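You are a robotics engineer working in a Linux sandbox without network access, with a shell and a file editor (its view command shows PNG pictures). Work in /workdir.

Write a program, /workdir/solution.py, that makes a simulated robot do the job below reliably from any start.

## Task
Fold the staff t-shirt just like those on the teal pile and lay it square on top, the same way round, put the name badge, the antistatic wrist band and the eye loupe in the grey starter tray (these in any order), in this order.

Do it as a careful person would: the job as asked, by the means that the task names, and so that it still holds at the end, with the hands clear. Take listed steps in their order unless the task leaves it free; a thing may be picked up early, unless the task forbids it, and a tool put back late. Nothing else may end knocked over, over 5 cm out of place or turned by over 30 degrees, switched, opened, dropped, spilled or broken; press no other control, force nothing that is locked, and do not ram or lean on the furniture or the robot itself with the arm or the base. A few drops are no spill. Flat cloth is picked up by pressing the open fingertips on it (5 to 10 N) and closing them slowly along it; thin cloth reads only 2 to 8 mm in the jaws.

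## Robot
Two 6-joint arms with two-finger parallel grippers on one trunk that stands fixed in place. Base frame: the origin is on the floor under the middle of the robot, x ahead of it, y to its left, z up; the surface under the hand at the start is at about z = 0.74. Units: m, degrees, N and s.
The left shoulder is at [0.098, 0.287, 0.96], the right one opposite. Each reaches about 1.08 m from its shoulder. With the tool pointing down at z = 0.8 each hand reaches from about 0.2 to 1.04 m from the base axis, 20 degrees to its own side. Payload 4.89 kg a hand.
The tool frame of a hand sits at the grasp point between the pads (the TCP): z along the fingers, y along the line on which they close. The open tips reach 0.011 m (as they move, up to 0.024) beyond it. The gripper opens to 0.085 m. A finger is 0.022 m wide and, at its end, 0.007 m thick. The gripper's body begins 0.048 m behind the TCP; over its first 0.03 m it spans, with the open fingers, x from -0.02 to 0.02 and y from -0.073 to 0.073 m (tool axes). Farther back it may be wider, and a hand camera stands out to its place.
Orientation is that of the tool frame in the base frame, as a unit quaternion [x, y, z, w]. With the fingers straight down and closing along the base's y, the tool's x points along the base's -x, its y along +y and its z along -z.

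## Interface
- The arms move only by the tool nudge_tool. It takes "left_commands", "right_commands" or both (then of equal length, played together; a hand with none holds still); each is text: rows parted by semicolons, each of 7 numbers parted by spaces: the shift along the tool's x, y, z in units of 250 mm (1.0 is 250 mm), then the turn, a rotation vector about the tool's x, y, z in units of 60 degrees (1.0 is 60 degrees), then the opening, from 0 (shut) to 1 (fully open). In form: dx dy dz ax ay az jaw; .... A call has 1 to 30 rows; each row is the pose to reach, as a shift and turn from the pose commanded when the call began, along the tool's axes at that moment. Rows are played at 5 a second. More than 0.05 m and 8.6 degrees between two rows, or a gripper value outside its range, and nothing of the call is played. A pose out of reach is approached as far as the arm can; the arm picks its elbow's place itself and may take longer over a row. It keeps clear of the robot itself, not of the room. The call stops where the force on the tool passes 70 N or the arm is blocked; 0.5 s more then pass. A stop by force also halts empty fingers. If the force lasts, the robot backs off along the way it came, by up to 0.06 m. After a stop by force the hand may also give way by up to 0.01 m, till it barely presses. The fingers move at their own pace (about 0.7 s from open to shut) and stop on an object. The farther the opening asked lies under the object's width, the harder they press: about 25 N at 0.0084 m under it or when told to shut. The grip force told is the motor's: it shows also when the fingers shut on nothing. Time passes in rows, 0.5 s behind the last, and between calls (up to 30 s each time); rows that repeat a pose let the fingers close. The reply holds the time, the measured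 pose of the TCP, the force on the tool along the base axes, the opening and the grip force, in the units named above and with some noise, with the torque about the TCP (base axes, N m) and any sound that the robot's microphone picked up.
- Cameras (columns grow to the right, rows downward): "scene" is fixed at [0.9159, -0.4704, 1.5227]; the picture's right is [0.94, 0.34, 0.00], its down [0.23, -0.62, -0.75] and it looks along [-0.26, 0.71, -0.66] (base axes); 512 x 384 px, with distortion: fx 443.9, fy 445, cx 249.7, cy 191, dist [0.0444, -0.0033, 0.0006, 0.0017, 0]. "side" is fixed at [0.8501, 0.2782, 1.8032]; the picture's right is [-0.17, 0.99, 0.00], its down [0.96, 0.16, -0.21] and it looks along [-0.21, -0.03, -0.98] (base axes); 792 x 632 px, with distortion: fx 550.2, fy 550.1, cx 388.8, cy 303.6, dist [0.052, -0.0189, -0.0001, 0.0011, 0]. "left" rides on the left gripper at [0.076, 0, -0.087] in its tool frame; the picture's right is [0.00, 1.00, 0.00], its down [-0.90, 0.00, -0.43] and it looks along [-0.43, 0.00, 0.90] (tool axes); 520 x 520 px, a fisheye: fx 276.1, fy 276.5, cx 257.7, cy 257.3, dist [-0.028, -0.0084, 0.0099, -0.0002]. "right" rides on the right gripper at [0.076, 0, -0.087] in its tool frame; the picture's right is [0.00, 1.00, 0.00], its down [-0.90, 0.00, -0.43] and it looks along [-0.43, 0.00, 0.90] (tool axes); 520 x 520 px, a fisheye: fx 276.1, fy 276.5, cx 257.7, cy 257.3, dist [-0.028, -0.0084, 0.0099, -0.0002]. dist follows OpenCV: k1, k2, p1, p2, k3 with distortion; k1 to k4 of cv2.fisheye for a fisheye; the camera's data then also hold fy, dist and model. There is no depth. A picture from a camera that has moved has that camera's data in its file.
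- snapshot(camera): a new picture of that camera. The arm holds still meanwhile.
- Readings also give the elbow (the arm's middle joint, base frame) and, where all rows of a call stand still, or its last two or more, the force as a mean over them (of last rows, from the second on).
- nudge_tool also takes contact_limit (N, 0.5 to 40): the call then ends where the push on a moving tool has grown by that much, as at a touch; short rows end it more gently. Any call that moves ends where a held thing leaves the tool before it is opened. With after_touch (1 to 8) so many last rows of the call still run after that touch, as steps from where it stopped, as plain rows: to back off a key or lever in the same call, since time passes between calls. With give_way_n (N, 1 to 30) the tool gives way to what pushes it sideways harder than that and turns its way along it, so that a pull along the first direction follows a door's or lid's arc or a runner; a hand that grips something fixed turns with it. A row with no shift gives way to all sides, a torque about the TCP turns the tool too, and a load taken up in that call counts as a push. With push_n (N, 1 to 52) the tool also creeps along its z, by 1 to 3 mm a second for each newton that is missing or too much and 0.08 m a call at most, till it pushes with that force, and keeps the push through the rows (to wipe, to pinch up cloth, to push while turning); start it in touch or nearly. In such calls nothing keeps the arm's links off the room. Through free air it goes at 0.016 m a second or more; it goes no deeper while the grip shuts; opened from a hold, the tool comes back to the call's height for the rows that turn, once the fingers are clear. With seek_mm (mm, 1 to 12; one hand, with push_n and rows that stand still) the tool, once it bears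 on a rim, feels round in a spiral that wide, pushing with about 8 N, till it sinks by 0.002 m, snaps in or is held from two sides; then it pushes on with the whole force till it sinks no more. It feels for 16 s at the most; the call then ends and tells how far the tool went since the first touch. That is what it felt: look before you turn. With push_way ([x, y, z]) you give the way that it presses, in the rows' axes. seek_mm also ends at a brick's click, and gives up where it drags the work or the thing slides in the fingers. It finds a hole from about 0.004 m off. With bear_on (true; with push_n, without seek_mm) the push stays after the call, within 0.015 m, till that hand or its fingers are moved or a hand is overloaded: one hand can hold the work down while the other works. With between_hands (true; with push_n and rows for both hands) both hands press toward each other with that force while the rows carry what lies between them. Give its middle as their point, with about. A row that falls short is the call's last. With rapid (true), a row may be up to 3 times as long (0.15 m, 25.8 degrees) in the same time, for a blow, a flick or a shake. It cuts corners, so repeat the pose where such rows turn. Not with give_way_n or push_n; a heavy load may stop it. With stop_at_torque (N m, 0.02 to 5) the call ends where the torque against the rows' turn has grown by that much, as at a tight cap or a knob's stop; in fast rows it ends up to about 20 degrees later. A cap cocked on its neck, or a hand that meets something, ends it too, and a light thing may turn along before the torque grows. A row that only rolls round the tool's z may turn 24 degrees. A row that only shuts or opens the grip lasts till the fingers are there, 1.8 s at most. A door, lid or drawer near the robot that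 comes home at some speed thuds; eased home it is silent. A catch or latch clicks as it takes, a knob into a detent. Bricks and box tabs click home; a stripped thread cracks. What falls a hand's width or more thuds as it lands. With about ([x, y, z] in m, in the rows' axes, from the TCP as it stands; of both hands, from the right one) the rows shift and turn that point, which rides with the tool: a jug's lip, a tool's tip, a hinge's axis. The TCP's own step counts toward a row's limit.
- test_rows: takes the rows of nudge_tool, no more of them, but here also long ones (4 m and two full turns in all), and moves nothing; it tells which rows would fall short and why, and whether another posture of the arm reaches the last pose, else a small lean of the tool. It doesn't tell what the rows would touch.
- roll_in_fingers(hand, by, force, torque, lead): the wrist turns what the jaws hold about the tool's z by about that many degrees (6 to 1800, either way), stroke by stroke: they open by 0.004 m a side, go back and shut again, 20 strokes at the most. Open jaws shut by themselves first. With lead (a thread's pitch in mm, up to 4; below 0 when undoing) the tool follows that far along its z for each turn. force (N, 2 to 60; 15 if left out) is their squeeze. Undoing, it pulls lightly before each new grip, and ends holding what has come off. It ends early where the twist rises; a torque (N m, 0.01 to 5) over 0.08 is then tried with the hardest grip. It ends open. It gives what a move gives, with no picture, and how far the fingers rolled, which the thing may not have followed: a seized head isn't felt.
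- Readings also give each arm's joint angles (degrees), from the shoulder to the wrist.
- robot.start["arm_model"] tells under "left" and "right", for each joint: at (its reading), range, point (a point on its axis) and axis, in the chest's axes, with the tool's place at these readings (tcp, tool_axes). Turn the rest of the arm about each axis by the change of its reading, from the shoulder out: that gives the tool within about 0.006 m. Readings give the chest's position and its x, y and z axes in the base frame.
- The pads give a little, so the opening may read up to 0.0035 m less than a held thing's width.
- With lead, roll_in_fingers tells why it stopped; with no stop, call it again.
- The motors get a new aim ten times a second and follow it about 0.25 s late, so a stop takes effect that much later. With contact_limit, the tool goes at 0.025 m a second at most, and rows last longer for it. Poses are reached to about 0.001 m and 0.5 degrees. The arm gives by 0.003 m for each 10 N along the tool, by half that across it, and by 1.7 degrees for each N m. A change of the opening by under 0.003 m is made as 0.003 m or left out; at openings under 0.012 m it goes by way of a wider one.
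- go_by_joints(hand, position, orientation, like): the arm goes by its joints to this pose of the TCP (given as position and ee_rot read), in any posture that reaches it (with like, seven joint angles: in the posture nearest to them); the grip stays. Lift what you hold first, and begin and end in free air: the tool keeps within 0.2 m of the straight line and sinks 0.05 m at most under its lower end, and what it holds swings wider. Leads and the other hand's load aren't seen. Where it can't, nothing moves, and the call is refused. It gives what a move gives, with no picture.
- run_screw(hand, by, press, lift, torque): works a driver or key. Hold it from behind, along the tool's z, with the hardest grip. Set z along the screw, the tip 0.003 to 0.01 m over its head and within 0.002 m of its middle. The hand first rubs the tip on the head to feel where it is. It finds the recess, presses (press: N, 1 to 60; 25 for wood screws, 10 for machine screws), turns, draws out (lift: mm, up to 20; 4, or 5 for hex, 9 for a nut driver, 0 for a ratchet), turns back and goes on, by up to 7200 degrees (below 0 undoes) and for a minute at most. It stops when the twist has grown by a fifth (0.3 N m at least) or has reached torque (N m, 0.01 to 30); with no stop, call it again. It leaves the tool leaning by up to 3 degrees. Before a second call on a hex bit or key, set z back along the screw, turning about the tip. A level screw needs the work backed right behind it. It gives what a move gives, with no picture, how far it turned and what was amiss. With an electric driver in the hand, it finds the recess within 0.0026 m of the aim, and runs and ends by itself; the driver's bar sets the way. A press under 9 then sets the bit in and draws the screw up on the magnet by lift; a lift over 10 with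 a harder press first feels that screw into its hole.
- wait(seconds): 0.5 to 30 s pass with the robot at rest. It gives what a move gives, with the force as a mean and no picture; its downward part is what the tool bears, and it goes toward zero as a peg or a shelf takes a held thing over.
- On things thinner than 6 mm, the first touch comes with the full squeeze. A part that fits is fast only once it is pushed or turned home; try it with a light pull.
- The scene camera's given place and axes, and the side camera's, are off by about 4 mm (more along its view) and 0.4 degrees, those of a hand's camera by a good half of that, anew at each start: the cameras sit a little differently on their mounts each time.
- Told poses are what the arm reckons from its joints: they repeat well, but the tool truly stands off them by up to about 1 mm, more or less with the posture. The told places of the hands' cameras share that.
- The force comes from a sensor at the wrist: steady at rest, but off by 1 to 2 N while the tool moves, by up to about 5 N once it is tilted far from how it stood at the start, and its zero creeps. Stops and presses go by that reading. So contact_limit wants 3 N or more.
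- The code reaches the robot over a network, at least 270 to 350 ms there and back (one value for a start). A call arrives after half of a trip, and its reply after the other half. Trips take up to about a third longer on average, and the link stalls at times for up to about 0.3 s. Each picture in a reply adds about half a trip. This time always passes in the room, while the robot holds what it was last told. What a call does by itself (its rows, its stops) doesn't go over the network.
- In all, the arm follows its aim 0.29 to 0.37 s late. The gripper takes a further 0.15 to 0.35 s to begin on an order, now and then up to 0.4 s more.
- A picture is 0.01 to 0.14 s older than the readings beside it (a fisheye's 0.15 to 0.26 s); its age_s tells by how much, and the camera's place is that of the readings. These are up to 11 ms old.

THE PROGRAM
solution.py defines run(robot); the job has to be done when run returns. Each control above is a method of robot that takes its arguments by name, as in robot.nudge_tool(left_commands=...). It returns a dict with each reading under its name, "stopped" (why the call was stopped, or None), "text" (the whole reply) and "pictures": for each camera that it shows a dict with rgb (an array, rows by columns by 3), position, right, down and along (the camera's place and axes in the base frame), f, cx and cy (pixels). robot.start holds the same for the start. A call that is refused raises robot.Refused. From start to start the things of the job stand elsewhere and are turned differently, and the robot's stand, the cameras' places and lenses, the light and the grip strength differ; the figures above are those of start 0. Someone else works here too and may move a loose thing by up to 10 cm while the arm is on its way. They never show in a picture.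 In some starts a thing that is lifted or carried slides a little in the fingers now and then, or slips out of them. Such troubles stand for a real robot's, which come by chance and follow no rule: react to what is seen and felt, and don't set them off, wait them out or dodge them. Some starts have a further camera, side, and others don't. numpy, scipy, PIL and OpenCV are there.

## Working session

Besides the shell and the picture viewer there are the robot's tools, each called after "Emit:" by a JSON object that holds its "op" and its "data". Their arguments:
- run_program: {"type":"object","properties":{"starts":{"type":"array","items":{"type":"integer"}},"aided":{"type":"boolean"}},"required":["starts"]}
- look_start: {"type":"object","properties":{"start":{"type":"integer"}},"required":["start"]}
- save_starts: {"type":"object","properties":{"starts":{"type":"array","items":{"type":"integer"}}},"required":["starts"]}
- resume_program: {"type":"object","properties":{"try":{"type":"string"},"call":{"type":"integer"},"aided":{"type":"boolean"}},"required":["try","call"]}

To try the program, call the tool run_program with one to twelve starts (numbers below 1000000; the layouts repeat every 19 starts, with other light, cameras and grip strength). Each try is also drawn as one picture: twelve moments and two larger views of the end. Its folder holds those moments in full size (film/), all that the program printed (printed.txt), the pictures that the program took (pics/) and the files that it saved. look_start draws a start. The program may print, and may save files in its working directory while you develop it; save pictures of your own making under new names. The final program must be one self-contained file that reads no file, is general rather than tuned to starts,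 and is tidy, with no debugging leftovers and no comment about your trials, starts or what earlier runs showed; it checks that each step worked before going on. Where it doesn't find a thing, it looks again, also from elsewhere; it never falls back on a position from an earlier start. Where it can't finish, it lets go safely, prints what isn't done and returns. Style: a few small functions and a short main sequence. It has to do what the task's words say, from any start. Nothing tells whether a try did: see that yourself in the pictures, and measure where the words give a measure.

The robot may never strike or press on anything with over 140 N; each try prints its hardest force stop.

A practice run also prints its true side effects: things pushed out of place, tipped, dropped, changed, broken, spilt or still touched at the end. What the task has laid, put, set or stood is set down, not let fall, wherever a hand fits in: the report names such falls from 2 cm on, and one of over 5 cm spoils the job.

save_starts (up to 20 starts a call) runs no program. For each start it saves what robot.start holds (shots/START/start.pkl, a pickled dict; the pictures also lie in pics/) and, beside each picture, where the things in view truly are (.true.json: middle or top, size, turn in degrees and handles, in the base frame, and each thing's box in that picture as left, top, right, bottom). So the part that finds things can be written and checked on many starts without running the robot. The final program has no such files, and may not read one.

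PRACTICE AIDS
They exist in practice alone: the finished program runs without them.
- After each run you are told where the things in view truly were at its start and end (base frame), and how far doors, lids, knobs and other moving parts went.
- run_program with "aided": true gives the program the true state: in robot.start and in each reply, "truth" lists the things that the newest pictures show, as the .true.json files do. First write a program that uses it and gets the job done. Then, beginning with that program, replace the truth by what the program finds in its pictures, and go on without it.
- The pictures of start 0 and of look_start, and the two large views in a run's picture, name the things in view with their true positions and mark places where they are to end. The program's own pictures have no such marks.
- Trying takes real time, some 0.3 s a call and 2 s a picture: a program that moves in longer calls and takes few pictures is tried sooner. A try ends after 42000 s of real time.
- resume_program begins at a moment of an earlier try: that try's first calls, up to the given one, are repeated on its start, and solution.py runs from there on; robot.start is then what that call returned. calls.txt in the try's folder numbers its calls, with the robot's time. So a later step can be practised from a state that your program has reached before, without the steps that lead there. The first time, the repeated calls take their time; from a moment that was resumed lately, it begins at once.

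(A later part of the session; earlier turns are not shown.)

View /tmp/m.jpg

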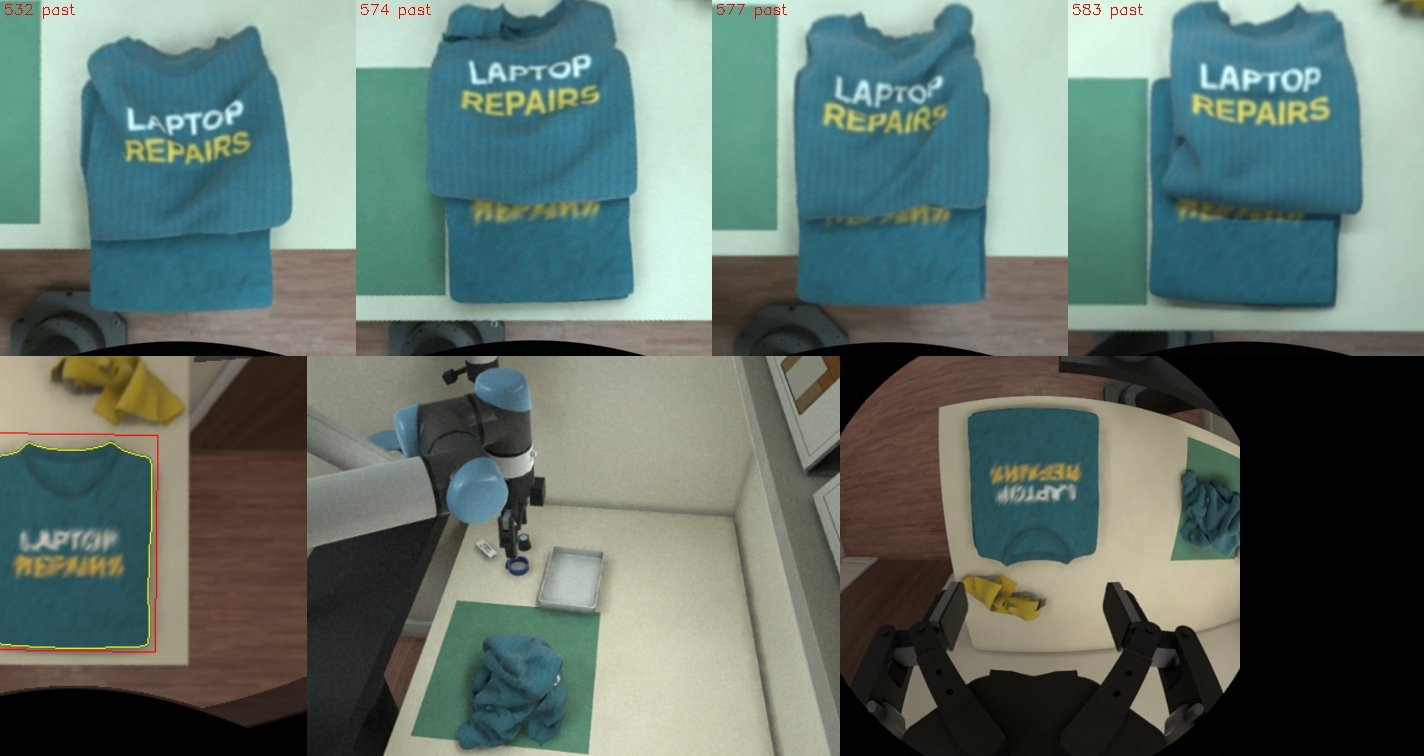

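```bash
cd /workdir; wc -l src/*.py; cat src/a_head.py src/dbg.py src/b_arm.py
```

```text
    46 src/a_head.py
   191 src/b_arm.py
   206 src/c_see.py
   427 src/d_shirt.py
    36 src/dbg.py
   151 src/e_things.py
    44 src/f_main.py
    83 src/x1.py
   174 src/x2.py
   193 src/x3.py
    11 src/x4.py
    11 src/x5.py
    23 src/x6.py
    32 src/x7.py
    15 src/x8.py
    19 src/x9.py
  1662 total
"""Fold the staff t-shirt onto its pile, then put the three small things in the starter tray."""
from functools import partial
from typing import NamedTuple

import cv2
import numpy as np
from scipy import ndimage, stats
from scipy.spatial.transform import Rotation, Slerp
import time, pickle  # DBG

TABLE = 0.74          # height of the bench top
CELL = 0.002          # pixel size of the top views
SIDE = {'left': 1, 'right': -1}
TIP = 0.024           # how far the shut fingertips reach beyond the TCP
THICKEST = 0.02       # the most that pinched cloth reads in the jaws

# Half of the flat shirt's outline: (distance from its middle line, distance below the collar's tips).
NECK, COLLAR, SHOULDER = (0.077, 0.0), (0.090, 0.015), (0.207, 0.075)
CUFF_TOP, CUFF_LOW, ARMPIT, HEM = (0.357, 0.186), (0.281, 0.305), (0.235, 0.287), (0.235, 0.692)
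SLEEVE = [COLLAR, SHOULDER, CUFF_TOP, CUFF_LOW, ARMPIT, (0.235, 0.35)]


class Trouble(Exception):
    """A step did not have the result that it should have."""


def unit(v):
    return np.asarray(v, float) / (np.linalg.norm(v) + 1e-12)


def heading(v):
    return np.degrees(np.arctan2(v[1], v[0]))


def ray(degrees):
    return np.array([np.cos(np.radians(degrees)), np.sin(np.radians(degrees))])


def wrap(degrees, period=360):
    return (degrees + period / 2) % period - period / 2


def above(xy, height):
    return np.array([xy[0], xy[1], TABLE + height])


# DBG-BEGIN
QUIET = False
T0 = time.time()
COUNT = [0]
CALLS = [0]
def log(*a):
    if not QUIET:
        print(*[np.round(x, 3).tolist() if isinstance(x, (np.ndarray, float, np.floating)) else x for x in a], flush=True)
def note(*a):
    if not QUIET:
        open('trace.txt', 'a').write('# ' + ' '.join(str(np.round(np.asarray(x, float), 3).tolist() if isinstance(x, (np.ndarray, float, np.floating)) else x) for x in a) + '\n')
def trace(arms, options):
    s = arms.state
    line = '   t=%.1f/%.0f ' % (s['time_s'], time.time() - T0) + ' '.join('%s%s f%s w%.1f' % (h[0], np.round(s[h + '_position'], 3).tolist(), s[h + '_ft_force'], s[h + '_grip_width'] * 1000) for h in SIDE) + ' %s %s' % (options or '', (s['stopped'] or '')[:120])
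    for t in s.get('truth') or []:
        if 'neck' in t:
            line += '\n        own %s neck %s open %s top %s corners %s' % (t['own_corners'], t['neck'], t['lies_open'], t['top_z'], t['corners'])
    if not QUIET:
        open('trace.txt', 'a').write(line + '\n')
def show(tag, view, mask=None, lines=(), points=()):
    im = np.clip(view.rgb - 2, 0, 255).astype(np.uint8)[..., ::-1].copy()
    im[~view.seen] //= 2
    if mask is not None:
        im[mask & ~ndimage.binary_erosion(mask)] = (0, 255, 255)
    px = lambda xy: np.rint(np.moveaxis(view.index(xy), 0, -1)[..., ::-1]).astype(np.int32)
    for line in lines:
        cv2.polylines(im, [px(np.array(line))], False, (0, 0, 255), 1)
    for p in points:
        cv2.circle(im, tuple(int(v) for v in px(np.array(p[:2]))), 3, (255, 0, 255), -1)
    COUNT[0] += 1
    cv2.imwrite('v%02d_%s.png' % (COUNT[0], tag), im[::-1, ::-1])
OUTLINE = [(0, 0.02), NECK, COLLAR, SHOULDER, CUFF_TOP, CUFF_LOW, ARMPIT, HEM]
OUTLINE = OUTLINE + [(-u, v) for u, v in OUTLINE[::-1]]
# DBG-END


# ---------------------------------------------------------------- arms

def tool(yaw=0.0, tilt=0.0, toward=0.0):
    """Fingers down, turned by yaw (0: closing along y), then tipped by tilt toward a heading."""
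    axis = np.append(ray(toward - 90), 0)
    return Rotation.from_rotvec(axis * tilt, degrees=True) * Rotation.from_euler('z', yaw, degrees=True) \
        * Rotation.from_quat([0, 1, 0, 0])


def bearing(hand, p):
    return heading([p[0] - 0.06, p[1] - 0.42 * SIDE[hand]])


def wrist(p, rot):
    return p - rot.apply([0, 0, 0.242 + TIP])


def fits(hand, p, rot):
    """Whether the arm reaches this pose and keeps within the robot's own width on the wall's side."""
    root = np.array([0.06, 0.42 * SIDE[hand], 0.96])
    z, joint = rot.apply([0, 0, 1]), wrist(p, rot) - root
    swing = heading(joint) + SIDE[hand] * np.degrees(np.arcsin(min(1, 0.134 / np.hypot(*joint[:2]))))
    ahead, across = np.append(ray(swing), 0), np.append(ray(swing + 90), 0)
    link = unit(np.cross(z, across))
    out, up = (joint - 0.1 * link) @ ahead, (joint - 0.1 * link)[2]
    span = np.hypot(out, up)
    if not 0.2 < span < 0.802:
        return False
    elbow = 0.425 * np.cos(np.arctan2(up, out) + np.arccos((span ** 2 + 0.027) / (0.85 * span)))
    roll = np.degrees(np.arctan2(rot.apply([1, 0, 0]) @ np.cross(link, z), -rot.apply([1, 0, 0]) @ link))
    return abs(roll) < 165 and root[1] + max(out * ahead[1], elbow * ahead[1]) < 0.485


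def reaching(hand, p, yaw, wish=0, toward=None):
    """The tool orientation with this yaw, leaning (outward) as nearly as wished, in which the hand gets to p, if any."""
    toward = bearing(hand, p) if toward is None else toward
    tilts = sorted(range(-30, 91, 3), key=lambda tilt: abs(tilt - wish))
    rots = (tool(yaw, tilt, toward) for tilt in tilts)
    return next((rot for rot in rots if all(fits(hand, point, rot) for point in np.atleast_2d(p))), None)


def pinching(hand, p, closing, yaw_near, wrists, lean=0):
    """The (yaw, orientation) that gets to p and closes most nearly along a heading, with level tips."""
    first = yaw_near + wrap(closing - 90 - yaw_near, 180)
    choices = [(abs(change) + 1.5 * abs(tilt - lean) + abs(flip) / 6 + 35 * (tilt > 33), first + change + flip, tilt)
               for change in range(-90, 91, 10) for flip in (-180, 0, 180)
               for tilt in range(-60, 43, 3)]    # the camera is on top for a negative tilt
    for _, yaw, tilt in sorted(choices):
        rot = tool(yaw, tilt, yaw)
        if max(abs(yaw), abs(yaw - bearing(hand, p))) < 178 and fits(hand, p, rot) \
                and all(np.linalg.norm(wrist(p, rot) - other) > 0.21 for other in wrists):
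            return yaw, rot
    raise Trouble('the cloth is out of reach')


class Arms:
    """The robot's two hands, moved along straight legs; a hand's place is that of its shut fingertips."""

    def __init__(self, robot):
        self.robot, self.state = robot, robot.start
        self.jaw = {hand: min(1.0, self.width(hand) / 0.085) for hand in SIDE}
        self.jaw = {hand: 0.0 if self.state[hand + '_grasp_force'] > 3 else self.jaw[hand] for hand in SIDE}  # DBG
        self.yaw = {hand: 0.0 for hand in SIDE}

    def place(self, hand):
        return self.state[hand + '_position'] + self.rot(hand).apply([0, 0, TIP])

    def rot(self, hand):
        return Rotation.from_quat(self.state[hand + '_ee_rot'])

    def width(self, hand):
        return self.state[hand + '_grip_width']

    def picture(self, camera):
        return self.robot.snapshot(camera=camera)['pictures'][camera]

    def play(self, paths, **options):
        """Play lists of (position, orientation, opening), one per hand; returns why it stopped, if it did."""
        first = 0
        while first < len(next(iter(paths.values()))):
            commands = {}
            for hand, path in paths.items():
                back, tcp = self.rot(hand).inv(), self.state[hand + '_position']
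                rows = [[*back.apply(p - rot.apply([0, 0, TIP]) - tcp) / 0.25,
                         *(back * rot).as_rotvec(degrees=True) / 60, jaw] for p, rot, jaw in path[first:first + 30]]
                commands[hand + '_commands'] = '; '.join(' '.join('%.5f' % v for v in row) for row in rows)
                self.jaw[hand] = rows[-1][-1]
            try:
                self.state = self.robot.nudge_tool(**commands, **options)
            except self.robot.Refused as refusal:
                raise Trouble(refusal) from None
            trace(self, options)  # DBG
            stopped = self.state['stopped']
            if stopped and 'left the tool' in stopped and all(self.jaw[hand] == 1 for hand in paths):
                first += np.argmin([np.linalg.norm(p - self.place(hand)) for p, *_ in path[first:first + 30]])
            elif stopped:
                return stopped
            elif 'out of reach' in self.state['text']:
                log(self.state['text'].split('out of reach')[1][:130])  # DBG
                raise Trouble('an arm cannot follow its path')
            else:
                first += 30
        return None

    def go(self, *legs, **options):
        """Each leg gives per hand a dict of at, jaw, and rot or yaw, tilt and toward; and perhaps its step or rows."""
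        hands = [hand for hand in SIDE if any(hand in leg for leg in legs)]
        paths = {hand: [(self.place(hand), self.rot(hand), self.jaw[hand])] for hand in hands}
        for leg in legs:
            goals, rows = {}, leg.get('rows', 1)
            for hand in hands:
                aim, (p, rot, jaw) = leg.get(hand, {}), paths[hand][-1]
                self.yaw[hand] = aim.get('yaw', self.yaw[hand])
                at = np.array(aim.get('at', p), float)
                turned = aim.get('rot', rot)
                if 'at' in aim and 'rot' not in aim:
                    turned = reaching(hand, at, self.yaw[hand], aim.get('tilt', 0), aim.get('toward'))
                if turned is None:
                    raise Trouble(f'{at.round(2)} is out of reach for the {hand} hand')
                goals[hand] = at, turned, aim.get('jaw', jaw)
                rows = max(rows, np.linalg.norm(at - p) / leg.get('step', 0.044),
                           np.degrees((rot.inv() * turned).magnitude()) / 8)
            for hand, (at, turned, jaw) in goals.items():
                p, rot, _ = paths[hand][-1]
                between = Slerp([0, 1], Rotation.concatenate([rot, turned]))
                paths[hand] += [(p + (at - p) * t, between(t), jaw)
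                                for t in np.linspace(0, 1, int(np.ceil(rows)) + 1)[1:]]
        stopped = self.play({hand: path[1:] for hand, path in paths.items()}, **options)
        if stopped and 'contact_limit' not in options:
            raise Trouble(stopped)
        return stopped

    def press(self, hands, opening):
        """Bear straight down on the cloth while the jaws close along it."""
        ways = [self.rot(hand).inv().apply([0, 0, -1]) for hand in hands]
        if ways[0] @ ways[-1] < 0.97:
            for hand in hands:
                self.press([hand], opening)
            return
        self.play({hand: [(self.place(hand), self.rot(hand), opening * share) for share in (1, 1, 0.67, 0.33, 0, 0)]
                   for hand in hands}, push_n=7, push_way=unit(sum(ways)).round(4).tolist())

    def pinch(self, opening=0.5, least=0.0015, **spots):
        """Pinch up cloth; a spot is a place on its surface and a heading, into the cloth, along which to close."""
        over, near, wrists = {}, {}, []
        for hand, (p, closing, *lean) in spots.items():
            yaw, rot = pinching(hand, p, closing, self.yaw[hand], wrists, *lean)
            wrists.append(wrist(p, rot))
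            over[hand] = dict(at=p + [0, 0, 0.07], yaw=yaw, rot=rot, jaw=opening)
            near[hand] = dict(at=p + [0, 0, 0.002], rot=rot)
        self.go(over, {**near, 'step': 0.02})
        self.press(spots, opening)
        log('pinch', *[round(self.width(hand) * 1000, 1) for hand in spots])  # DBG
        for hand, (p, closing, *_) in spots.items():
            if not least < self.width(hand) < THICKEST:
                deeper, wider = p + [*0.008 * ray(closing), 0.002], min(1, opening + 0.15)
                self.go({hand: dict(at=p + [0, 0, 0.01], rot=self.rot(hand), jaw=wider), 'rows': 3},
                        {hand: dict(at=deeper, rot=self.rot(hand)), 'rows': 2})
                self.press([hand], wider)
                log('again', round(self.width(hand) * 1000, 1))  # DBG
        self.check(*spots)

    def holds(self, hand):
        return self.jaw[hand] == 0 and 0.0006 < self.width(hand) < THICKEST

    def check(self, *hands):
        for hand in hands:
            if not self.holds(hand):
                raise Trouble(f'the {hand} hand holds no cloth')

    def let_go(self, *hands, opening=0.4, comb=(0, 0)):
        """Open the jaws, stroke the pinched edge flat by a level shift if asked, and draw them up and back."""
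        stroke, rise = {'step': 0.015}, {}
        for hand, shift in zip(hands, np.broadcast_to(comb, (len(hands), 2))):
            rot, end = self.rot(hand), self.place(hand) + [*shift, 0]
            for leg, at in (stroke, end), (rise, end + [0, 0, 0.02] - rot.apply([0, 0, 0.07])):
                leg[hand] = dict(at=at, rot=rot) if fits(hand, at, rot) else dict(at=at)
        self.go({**{hand: dict(jaw=opening) for hand in hands}, 'rows': 3}, stroke, rise)

    def feel(self, hand, xy):
        """The height of what stands at a place."""
        self.go({hand: dict(at=above(xy, 0.11), yaw=0, jaw=0), 'rows': 4})
        self.go({hand: dict(at=above(xy, 0.005)), 'step': 0.004}, contact_limit=4)
        return self.place(hand)[2] - TABLE

    def look(self, hand, xy, height, tilt=0):
        """Take a hand over a place, and a picture from there."""
        self.go({hand: dict(at=above(xy, height), yaw=0, tilt=tilt, jaw=1), 'rows': 3}, {'rows': 2})
        return self.picture(hand)
```

```bash
cd /workdir; cat src/d_shirt.py
```

```text
# ---------------------------------------------------------------- the shirt

STRIP = 0.665         # the shirt's length once its sides are folded in
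DOUBLED = 0.382       # and once its hem is folded up
INSET = 0.023         # how far inside its sides a folded shirt is pinched
PILE_PLAY = 0.018, 0.03       # how far the pile may stand off its goal, sideways and lengthways


class Bench:
    """The bench's front edge, the pile, and the free lane to the left of the pile in which the shirt is folded."""

    def __init__(self, arms):
        self.front = front_edge(View(arms.look('right', (0.55, -0.18), 0.5, 12), 0))
        self.near = max(self.front + 0.055, 0.38)
        tray, things = survey_things(arms, self.front)
        if not tray:
            raise Trouble('the tray is not to be seen')
        edges = [tray.world(np.multiply(TRAY.mark, (side, -1)) / 2)[1] for side in (-1, 1)]
        self.left = min(0.24, *edges, *[frame.origin[1] - 0.035 for frame in things.values() if frame]) - 0.015
        middle = search(arms, (self.front + 0.2, -0.18), middle_of_pile)
        height = arms.feel('right', middle)
        self.pile = Pile(arms.look('right', middle + [0.02, 0], 0.36), height)
        lack = self.pile.home.origin[1] + self.pile.size[0] / 2 + 0.735 - self.left
        self.aside = self.pile.home.origin - [0, np.clip(lack, 0, 0.115)]
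        note('bench', self.front, self.left, self.pile.home.origin, self.pile.size, self.pile.height, 'lack', lack)  # DBG

    def shirt_in(self, picture, height=0.004):
        """A view of the lane, the shirt's mask in it, and the mask of where the shirt could not be told."""
        view = View(picture, height)
        eye, xy = picture['position'], view.xy
        at_top = xy + (eye[:2] - xy) * self.pile.height / (eye[2] - TABLE)
        hidden = self.pile.covers(xy, 0.01) | self.pile.covers(at_top, 0.01) | (xy[..., 1] > self.left + 0.014)
        return view, view.cloth(hidden), hidden | ~view.seen


def survey(arms, xy, height=0.46):
    """A picture from the right hand, with the left one out of the way."""
    away = np.array([0.45, 0.3, 1.08])
    arms.go({'left': dict(at=(arms.place('left') + away) / 2)},
            {'left': dict(at=away, yaw=0), 'right': dict(at=above(xy, height), yaw=0, tilt=9, jaw=1)}, {'rows': 2})
    return arms.picture('right')


def search(arms, xy, finder):
    """What a finder makes of a picture from high over a place or, failing that, from beside it."""
    for shift in (0, 0), (0.03, -0.25), (-0.06, 0.15):
        try:
            return finder(survey(arms, np.add(xy, shift), 0.52))
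        except Trouble as trouble:
            missed = trouble
    raise missed


def slide_pile(arms, pile, goal):
    """Push the pile squarely by its lowest shirt, with the open fingers, until it is seen at the goal."""
    for _ in range(3):
        off = pile.home.local(goal) - pile.home.local(pile.frame.origin)
        axis = np.argmax(np.abs(off) / PILE_PLAY)
        if abs(off[axis]) < PILE_PLAY[axis]:
            return
        way = np.sign(off[axis]) * pile.home.axes[axis]
        start, end = (pile.frame.origin + way * (shift - pile.size[axis] / 2) for shift in (-0.04, abs(off[axis]) - 0.007))
        rot = reaching('right', [above(start, 0.14), above(start, 0)], wrap(heading(way) - 45, 180) + 45, 18, heading(way))
        arms.go({'right': dict(at=above(start, 0.14), rot=rot, jaw=1)},
                {'right': dict(at=above(start, -0.001), rot=rot), 'step': 0.025},
                {'right': dict(at=above(end, -0.001), rot=rot), 'step': 0.015})
        arms.go(*[{'right': dict(at=above(end - way * 0.025, height), rot=rot)} for height in (0.002, 0.14)])
        there = pile.frame.origin + way * abs(off[axis])
        pile.follow(arms.look('right', there + [0.02, 0], 0.36), there)
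        log('slid', pile.frame.origin - goal, round(pile.frame.down, 1))  # DBG
    if np.linalg.norm(pile.frame.origin - goal) > 0.035:
        raise Trouble('the pile does not slide')


def move_pile(arms, pile, goal):
    """Slide the pile to a goal, making its way along the bench in line with its own place."""
    for y in pile.frame.origin[1], goal[1]:
        slide_pile(arms, pile, np.array([pile.home.origin[0], y]))
    slide_pile(arms, pile, goal)


def hang(arms, bench, hand, y):
    """Lift the shirt in one hand until it hangs clear of the bench; returns the x at which it hangs."""
    x = min(bench.front + 0.25, 0.74)
    rest = {'left': dict(at=[0.45, 0.3, 1.08]), 'right': dict(at=[0.5, -0.45, 1.08])}
    arms.go({**rest, hand: dict(at=[x - 0.02, arms.place(hand)[1] / 2 - 0.04, 1.1], yaw=-30 * SIDE[hand])},
            {hand: dict(at=[x, y, 1.53], tilt=72)}, {'rows': 3})
    arms.check(hand)
    return x


def trail(arms, bench):
    """Hang the shirt from the right hand and draw it out over the bench; returns the spot that hung lowest."""
    x = hang(arms, bench, 'right', 0.03)
    arms.go({'right': dict(at=[x, -0.42, 1.12], yaw=10, tilt=21), 'left': dict(at=[x - 0.02, 0.08, 1.02], yaw=0, jaw=1)})
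    arms.check('right')
    view, cloth, _ = bench.shirt_in(arms.picture('left'))
    spot = tip_of(view, cloth, (x, 9))
    show('trail', view, cloth, points=[spot[0]])  # DBG
    if spot[0][1] > -0.16:
        return spot
    arms.go({'right': dict(at=[x, -0.44, 0.8])})
    arms.let_go('right')
    return tip_of(*bench.shirt_in(survey(arms, (x, -0.2)))[:2], (x, 9))


def stretch(arms, most):
    """Move the right hand away from the left until the cloth between them is taut; returns their distance."""
    left = arms.place('left')
    arms.go({'right': dict(at=left + most * unit(arms.place('right') - left), rot=arms.rot('right'))}, contact_limit=3.5)
    arms.check('left', 'right')
    return np.linalg.norm(arms.place('right') - left)


def lay_diagonal(arms, bench):
    """Spread the shirt between the hands and lay it down, the left hand holding on; returns its Frame if face up."""
    x, y = np.clip(bench.front + 0.48, 0.77, 0.99), min(0.2, bench.left + 0.02)
    span = min(0.67, np.linalg.norm(arms.place('left') - arms.place('right')) + 0.06)
    arms.go({'left': dict(at=arms.place('left') + [0, 0, 0.25])},
            {'left': dict(at=[x, y, 1.23], yaw=-70, tilt=45), 'right': dict(at=[x, y - span, 1.23], yaw=40, tilt=45)})
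    span = stretch(arms, 0.74)
    arms.go({'left': dict(at=[x, y, 1.14], tilt=45), 'right': dict(at=[x, y - span, 1.14], tilt=45)},
            {'left': dict(at=[x - 0.39, y, 0.79]), 'right': dict(at=[x - 0.39, y - span + 0.01, 0.81])})
    arms.let_go('right')
    view, cloth, blind = bench.shirt_in(arms.look('right', (x - 0.17, y - 0.45), 0.42, 6))
    top = [*mirrored([NECK, COLLAR, SHOULDER]), (0, 0.02), NECK, *SLEEVE]
    shirt, miss = match_outline(view, cloth, blind, top, Frame((x - 0.09, y - 0.61), 136), 0.12, 24)
    if cloth.sum() * view.cell ** 2 < 0.05:
        raise Trouble('the shirt has slid off the bench')
    log('diagonal', miss, len(view.lettering(cloth)[0]))  # DBG
    show('diagonal', view, cloth, [shirt.world(top)], [shirt.world((0.14, 0.058))])  # DBG
    return shirt if miss < 0.008 and len(view.lettering(cloth)[0]) > 60 else None


def first_hold(bench, picture):
    """Where to pick the shirt up: by a cuff if a sleeve lies open, else by what sticks out most."""
    view, cloth, blind = bench.shirt_in(picture, 0.01)
    x, y = np.moveaxis(view.xy, -1, 0)
    spot = cuff_of(view, cloth, blind) or lobe(view, cloth, (x > bench.front + 0.02) & (y < bench.left))
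    show('heap', view, cloth, points=[spot[0]])  # DBG
    return spot


def take_by_side(arms, bench):
    """From any heap, end with the left hand on a corner of the hem and the right on the shoulder above it.

    A shirt held by a cuff hangs lowest by the opposite corner of the hem.
    """
    spot = None
    for _ in range(8):
        place, across = spot or search(arms, (bench.near + 0.15, -0.15), partial(first_hold, bench))
        arms.pinch(right=(above(place, 0.008), across))
        place, across = spot = trail(arms, bench)
        if not arms.holds('right'):
            continue
        arms.yaw['left'] = -60
        arms.pinch(left=(above(place, 0.004), across))
        shirt = lay_diagonal(arms, bench)
        if shirt:
            arms.yaw['right'] = 90
            arms.pinch(right=(above(shirt.world((0.14, 0.058)), 0.004), shirt.down + 90))
            return
        arms.go({'left': dict(at=above(arms.place('left'), 0.015))})
        arms.let_go('left')
        spot = None
    raise Trouble('the shirt does not open out')


def lay_flat(arms, bench):
    """Lay the shirt on its face along the lane, with the held side and its sleeve folded onto the back."""
    near, hem, x = bench.near, bench.left - 0.017, min(bench.near + 0.5, 1.03)
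    arms.go({'left': dict(at=[x - 0.3, hem, 1.1], yaw=-90), 'right': dict(at=[x - 0.15, hem - 0.55, 1.05], yaw=90)},
            {'left': dict(at=[x - 0.1, hem, 1.33], tilt=60), 'right': dict(at=[x - 0.1, hem - 0.58, 1.26], tilt=60)})
    y = hem - np.sqrt((stretch(arms, 0.66) - 0.025) ** 2 - 0.07 ** 2)

    def both(x, z, tilt, step=0.044):
        return {'left': dict(at=[x, hem, z + 0.07], tilt=tilt), 'right': dict(at=[x, y, z], tilt=tilt), 'step': step}
    arms.go(both(x, 1.25, 75), {'rows': 3}, both(x - 0.02, 1.2, 75), both(near + 0.22, 0.98, 45, 0.035),
            both(near, 0.755, 30, 0.03), {'left': dict(at=[near + 0.088, hem - 0.008, 0.755]), 'step': 0.02})
    arms.check('left', 'right')
    arms.let_go('left', comb=(0.035, 0))
    view, cloth, _ = bench.shirt_in(arms.picture('left'))
    spot, _ = tip_of(view, cloth, (near - 0.08, hem + 0.08))
    show('corner', view, cloth, points=[spot])  # DBG
    arms.pinch(left=(above(spot, 0.008), 0))
    ends = {'left': spot[1] + 0.004, 'right': y - 0.004}
    arms.go(*[{hand: dict(at=[near + ahead, ends[hand], z], tilt=21) for hand in SIDE} | {'step': 0.03}
              for ahead, z in ((0.12, 0.91), (0.12, 0.91), (0.07, 0.81), (0, 0.755))])
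    arms.check('left', 'right')
    arms.let_go('left', 'right')


def fold_over(arms, goals, height, comb, lean=0):
    """Carry pinched cloth up over its crease and down to the goals, the left hand leaning as asked; leave it there."""
    up, down = {'step': 0.033}, {'step': 0.03}
    for hand, goal in goals.items():
        (*start, z), tilt = arms.place(hand), lean * (hand == 'left')
        apex = max(0.44 * np.linalg.norm(goal - start), 0.72 * (z - TABLE))
        up[hand] = dict(at=above((start + goal) / 2, apex), tilt=tilt)
        down[hand] = dict(at=above(goal, height), tilt=tilt)
    arms.go(up, down)
    arms.check(*goals)
    arms.let_go(*goals, opening=0.5, comb=comb)


def fold_side(arms, bench):
    """Fold the flat shirt's far side and sleeve onto its back; returns a Frame at the middle of the strip."""
    view, cloth, blind = bench.shirt_in(survey(arms, (bench.near + 0.19, bench.left - 0.42)))
    side = [*SLEEVE, HEM, (-0.05, HEM[1])]
    shirt, miss = match_outline(view, cloth, blind, side, Frame((bench.near + 0.14, bench.left - 0.7), 90), 0.07, 12)
    show('flat', view, cloth, [shirt.world(side)])  # DBG
    width, span = bench.pile.size[0] - 0.01, (0.08, 0.62)
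    crease = edge(shirt, view.xy[cloth], 0, -1, span)
    log('flat', miss, round(shirt.down), 'crease', crease)  # DBG
    if miss > 0.009 or len(view.lettering(cloth)[0]) > 60 or np.abs(crease + width / 2).max() > 0.06:
        raise Trouble('the shirt does not lie flat on its face')
    ends = shirt.world(np.transpose([crease + width / 2, span]))
    strip = Frame(ends.mean(0), heading(ends[1] - ends[0]))
    cuff, across = tip_of(view, cloth, shirt.world(np.add(CUFF_TOP, (0.08, -0.015))))
    corner, _ = tip_of(view, cloth, shirt.world(np.add(HEM, 0.06)))
    arms.yaw.update(left=-90, right=0)
    arms.pinch(left=(above(corner, 0.004), strip.down + 90), right=(above(cuff, 0.004), across))
    goals = {hand: strip.world(strip.local(spot) * (-1, 1) + (width + slack, 0))
             for hand, spot, slack in (('left', corner, -0.025), ('right', cuff, 0.055))}
    fold_over(arms, goals, 0.018, -0.04 * strip.axes[0])
    return strip


class Folded:
    """A folded shirt as it is seen: a Frame at its middle, its widths at both ends, its length and its flaws."""

    def __init__(self, view, cloth, guess):
        self.points, self.frame = view.xy[cloth], guess
        for _ in range(3):
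            top, bottom = np.percentile(self.frame.local(self.points)[:, 1], (0.15, 99))
            span = top + 0.07, bottom - 0.03
            low, high = (edge(self.frame, self.points, 0, sign, span) for sign in (-1, 1))
            end = edge(self.frame, self.points, 1, 1, (low[1] + 0.03, high[1] - 0.03))
            slant = np.degrees(np.diff(low + high)[0] / np.diff(span)[0] / 2)
            self.frame = Frame(self.frame.world((np.mean([low, high]), (top + end.mean()) / 2)), self.frame.down - slant)
        self.widths, self.length, self.skew = high - low, end.mean() - top, end[1] - end[0]
        self.sticking = (np.abs(self.frame.local(self.points)) - (self.widths.mean() / 2, self.length / 2)).max()

    def sides(self, v):
        """Where the left hand and the right pinch it at this level."""
        return np.array([edge(self.frame, self.points, 0, sign, (v - 0.02, v + 0.02)).mean() - sign * INSET
                         for sign in (-1, 1)])

    def corners(self, end, inside):
        """The spots for both hands, this far inside its end on the collar's side (-1) or its other end (1)."""
        us = self.sides(end * (self.length / 2 - 0.04))
        return dict(zip(SIDE, np.transpose([us, edge(self.frame, self.points, 1, end, us) - end * inside])))

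    def shoulders(self, inside):
        """The spots for both hands, this far inside its sloping shoulders."""
        return {hand: (u, edge(self.frame, self.points, 1, -1, (u - 0.012, u + 0.012)).mean() + inside)
                for hand, u in zip(SIDE, self.sides(0.1 - self.length / 2))}


def measure(arms, bench, guess, length):
    """Look at the folded shirt, and make sure that it is square, about as wide as the pile and about this long."""
    view, cloth, _ = bench.shirt_in(survey(arms, guess.origin + [0.03, 0], 0.42), 0.01)
    tag = 'strip' if length > 0.5 else 'double' if length > 0.33 else 'parcel'; show(tag, view, cloth)  # DBG
    if cloth.sum() * view.cell ** 2 < 0.045:
        raise Trouble('the folded shirt is not to be seen')
    folded = Folded(view, cloth, guess)
    log(tag, round(folded.frame.down), 'w', folded.widths, 'l', folded.length, 'skew', folded.skew, 'out', folded.sticking, 'at', folded.frame.origin - guess.origin)  # DBG
    flaws = [*(folded.widths + 0.008 - bench.pile.size[0]), folded.length - length, folded.skew, folded.sticking]
    if np.abs(flaws).max() > 0.04:
        raise Trouble('the shirt is not folded square')
    return folded


def take_across(arms, frame, spots, height):
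    """Pinch a folded shirt at two spots at one of its ends, closing along its length."""
    arms.pinch(0.5, 0.003, **{hand: (above(frame.world(spot), height), frame.down + 180 * (spot[1] > 0))
                              for hand, spot in spots.items()})


def fold_hem(arms, bench, strip):
    """Fold the strip's hem up to its shoulder blades, and measure the result.

    Lifting the hem first draws the shoulders nearer, into the left hand's reach.
    """
    frame, top = strip.frame, -strip.length / 2
    spots = strip.corners(1, max(0.014, frame.world((0, -top))[1] - bench.left + 0.022))
    take_across(arms, frame, spots, 0.007)
    arms.go({hand: dict(at=arms.place(hand) + [0, 0, 0.31], tilt=21 * (hand == 'left')) for hand in SIDE} | {'step': 0.03})
    shift = strip.sides(top + 0.2).mean() - np.mean([u for u, _ in spots.values()])
    goals = {hand: frame.world((u + shift + 0.004 * SIDE[hand], top + V['goal'])) for hand, (u, _) in spots.items()}
    fold_over(arms, goals, 0.025, -0.06 * frame.axes[1], 21)
    return measure(arms, bench, Frame(frame.world((0, top + 0.36)), frame.down), DOUBLED)


def fold_shoulders(arms, bench, doubled, bare):
    """Turn the shoulders, which lie bare for this far, back over the hem, so that one pinch will hold both."""
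    frame, spots = doubled.frame, doubled.shoulders(0.022)
    flap = max(bare + V['wrap'], 0.11)
    log('shoulders', np.array(list(spots.values())) + (0, doubled.length / 2), 'flap', flap)  # DBG
    arms.pinch(0.5, 0.003, left=(above(frame.world(spots['left']), 0.007), frame.down - V['turn'], V['lean']),
               right=(above(frame.world(spots['right']), 0.007), frame.down))
    goals = {hand: frame.world((u, 2 * flap - doubled.length - v - 0.02)) for hand, (u, v) in spots.items()}
    arms.yaw['left'] = 0
    fold_over(arms, goals, 0.028, 0.03 * frame.axes[1], 21)
    return measure(arms, bench, Frame(frame.world((0, flap / 2)), frame.down), doubled.length - flap)


def pile_place(bench, folded):
    """Where the pile is beside the folded shirt, with its far corners in the left hand's reach."""
    y = folded.frame.origin[1] - (folded.length + bench.pile.size[0]) / 2 - 0.035
    x, home = np.sqrt(0.95 ** 2 - (0.3 - y) ** 2) - 0.06, bench.pile.home.origin[0]
    return np.array([np.clip(x, home - 0.11, home), y])


def abreast(middle, across, span, height, step=0.03, tilt=15, toward=None):
    """A leg that takes both hands to the ends of a level bar, which points from the left hand to the right."""
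    half = span / 2 * ray(across)
    return {'left': dict(at=above(middle - half, height), yaw=across, tilt=tilt, toward=toward),
            'right': dict(at=above(middle + half, height), yaw=across), 'step': step}


def lay_on_pile(arms, pile, parcel):
    """Hang the parcel by its shoulder end and lay it face up on the pile, its shoulders hanging over the far end."""
    spots = parcel.corners(-1, 0.018)
    take_across(arms, parcel.frame, spots, 0.016)
    middle, span = np.mean(list(spots.values()), axis=0), spots['right'][0] - spots['left'][0]
    drop, end = parcel.length - 0.02, -pile.size[1] / 2
    first, last, high = parcel.frame.down - 90, wrap(pile.frame.down + 90), pile.height + drop + 0.06
    lifted, start = parcel.frame.world(middle + (0, 0.15)), pile.frame.world((0, end + drop - 0.02))
    arms.go(abreast(parcel.frame.world(middle + (0, 0.07)), first, span, 0.15), abreast(lifted, first, span, high), {'rows': 3})
    arms.check('left', 'right')
    arms.picture('scene')  # DBG
    arms.go(*[abreast(lifted + (start - lifted) * t, first + (last - first) * t, span, high) for t in np.linspace(0, 1, 4)], {'rows': 5})
    arms.check('left', 'right')
    arms.picture('scene')  # DBG
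    arms.go(*[abreast(pile.frame.world((0, end + short)), last, span, pile.height + height, 0.022)
              for short, height in ((drop - 0.02, drop + 0.01), (drop - 0.1, drop - 0.05), (-0.01, 0.125), (-0.04, 0.085), (0, 0.02))])
    arms.check('left', 'right')
    arms.let_go('left', 'right', opening=0.5)
    return end + drop - 0.05


def fold_on_pile(picture, pile, level):
    """How far along the pile the fold of the shirt on it lies, near a level: on the left and on the right."""
    view, vs, found = View(picture, pile.height + 0.015), np.arange(level - 0.06, level + 0.06, CELL), {}
    for hand, side in SIDE.items():
        band = pile.frame.world(np.stack(np.meshgrid(side * np.arange(0.07, 0.12, CELL), vs), -1))
        shade = np.median(view.sample(np.log(view.rgb[..., 2]), band), axis=1)
        step = np.convolve(shade, [-1, -1, -1, 0, 1, 1, 1], 'valid') / 3
        log('fold', hand, vs[3 + step.argmax()], step.max(), 'expected', level)  # DBG
        found[hand] = vs[3 + step.argmax()] if step.max() > 0.1 else level
    return found


def draw_back(arms, pile, parcel, levels):
    """Draw the shirt on the pile back by its fold, which pulls its shoulders out flat, until it lies square."""
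    span, across = parcel.widths[1] - 2 * INSET, wrap(pile.frame.down + 90)
    arms.yaw.update(left=across, right=across)
    arms.pinch(0.5, 0.003, **{hand: (above(pile.frame.world((SIDE[hand] * span / 2, level - 0.02)), pile.height + 0.018),
                                     pile.frame.down - 180) for hand, level in levels.items()})
    goal = pile.size[1] / 2 - 0.02
    arms.go(*[abreast(pile.frame.world((0, v)), across, span, pile.height + height, 0.02, 36, across - 55)
              for v, height in ((max(levels.values()), 0.035), (goal - 0.02, 0.032), (goal, 0.02))])
    arms.check('left', 'right')
    arms.let_go('left', 'right', opening=0.5, comb=0.02 * pile.frame.axes[1])


def report(arms, pile, tag):  # DBG
    view = View(survey(arms, pile.frame.origin + [0.02, 0], 0.38), pile.height + 0.015)  # DBG
    box, cloth = np.array([[1, 1], [1, -1], [-1, -1], [-1, 1], [1, 1]]) / 2, view.cloth()  # DBG
    show(tag, view, cloth, [pile.frame.world(box * pile.size)])  # DBG
    note('PILE', tag, pile.frame.origin, pile.frame.down, pile.size, pile.height)  # DBG
    local, white = pile.frame.local(view.xy[cloth]), pile.frame.local(view.lettering(cloth)[0])  # DBG
    log(tag, 'over', -local.min(0) - pile.size / 2, local.max(0) - pile.size / 2, 'print', *([white.mean(0)] if len(white) > 50 else []))  # DBG
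    return view.picture  # DBG


def put_down(arms, bench):
    """Free the hands; if one still holds the shirt, it lowers it onto the lane's left end first."""
    holder = next((hand for hand in ('right', 'left') if arms.holds(hand)), None)
    arms.let_go(*[hand for hand in SIDE if hand != holder])
    if holder:
        y = bench.left - 0.15
        x = hang(arms, bench, holder, y)
        arms.go({holder: dict(at=[x, y - 0.07, TABLE + 0.08])})
        arms.let_go(holder)
    survey(arms, (bench.near + 0.15, -0.2))


def clear_pile(arms, bench):
    """Take the shirt away from the pile if it lies on it or close by."""
    pile = bench.pile
    view, cloth, _ = bench.shirt_in(survey(arms, pile.frame.origin + [0.02, 0.15]), 0.01)
    depth = depth_inside(view, cloth) * (view.xy[..., 0] > bench.front + 0.02)
    show('clear', view, cloth)  # DBG
    if depth.max() < 0.03:
        spot = above(pile.frame.origin, pile.height + 0.015)
    elif pile.covers(view.xy[cloth], 0.06).any():
        spot = above(view.xy.reshape(-1, 2)[depth.argmax()], 0.02)
    else:
        return
    arms.pinch(0.7, right=(spot, 90))
    put_down(arms, bench)


def fold_onto_pile(arms, bench):
    """Fold the shirt face down in the lane, slide the pile up to it, and turn it over onto the pile."""
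    pile = bench.pile
    if pile.frame.origin[1] > pile.home.origin[1] + 0.05:
        clear_pile(arms, bench)
    move_pile(arms, pile, bench.aside)
    take_by_side(arms, bench)
    lay_flat(arms, bench)
    strip = measure(arms, bench, fold_side(arms, bench), STRIP)
    doubled = fold_hem(arms, bench, strip)
    turn_onto_pile(arms, bench, fold_shoulders(arms, bench, doubled, 2 * doubled.length - strip.length))


def turn_onto_pile(arms, bench, parcel):
    pile = bench.pile
    move_pile(arms, pile, pile_place(bench, parcel))
    level = lay_on_pile(arms, pile, parcel)
    picture = report(arms, pile, 'past')  # DBG
    draw_back(arms, pile, parcel, fold_on_pile(picture, pile, level))
    report(arms, pile, 'laid')  # DBG
```

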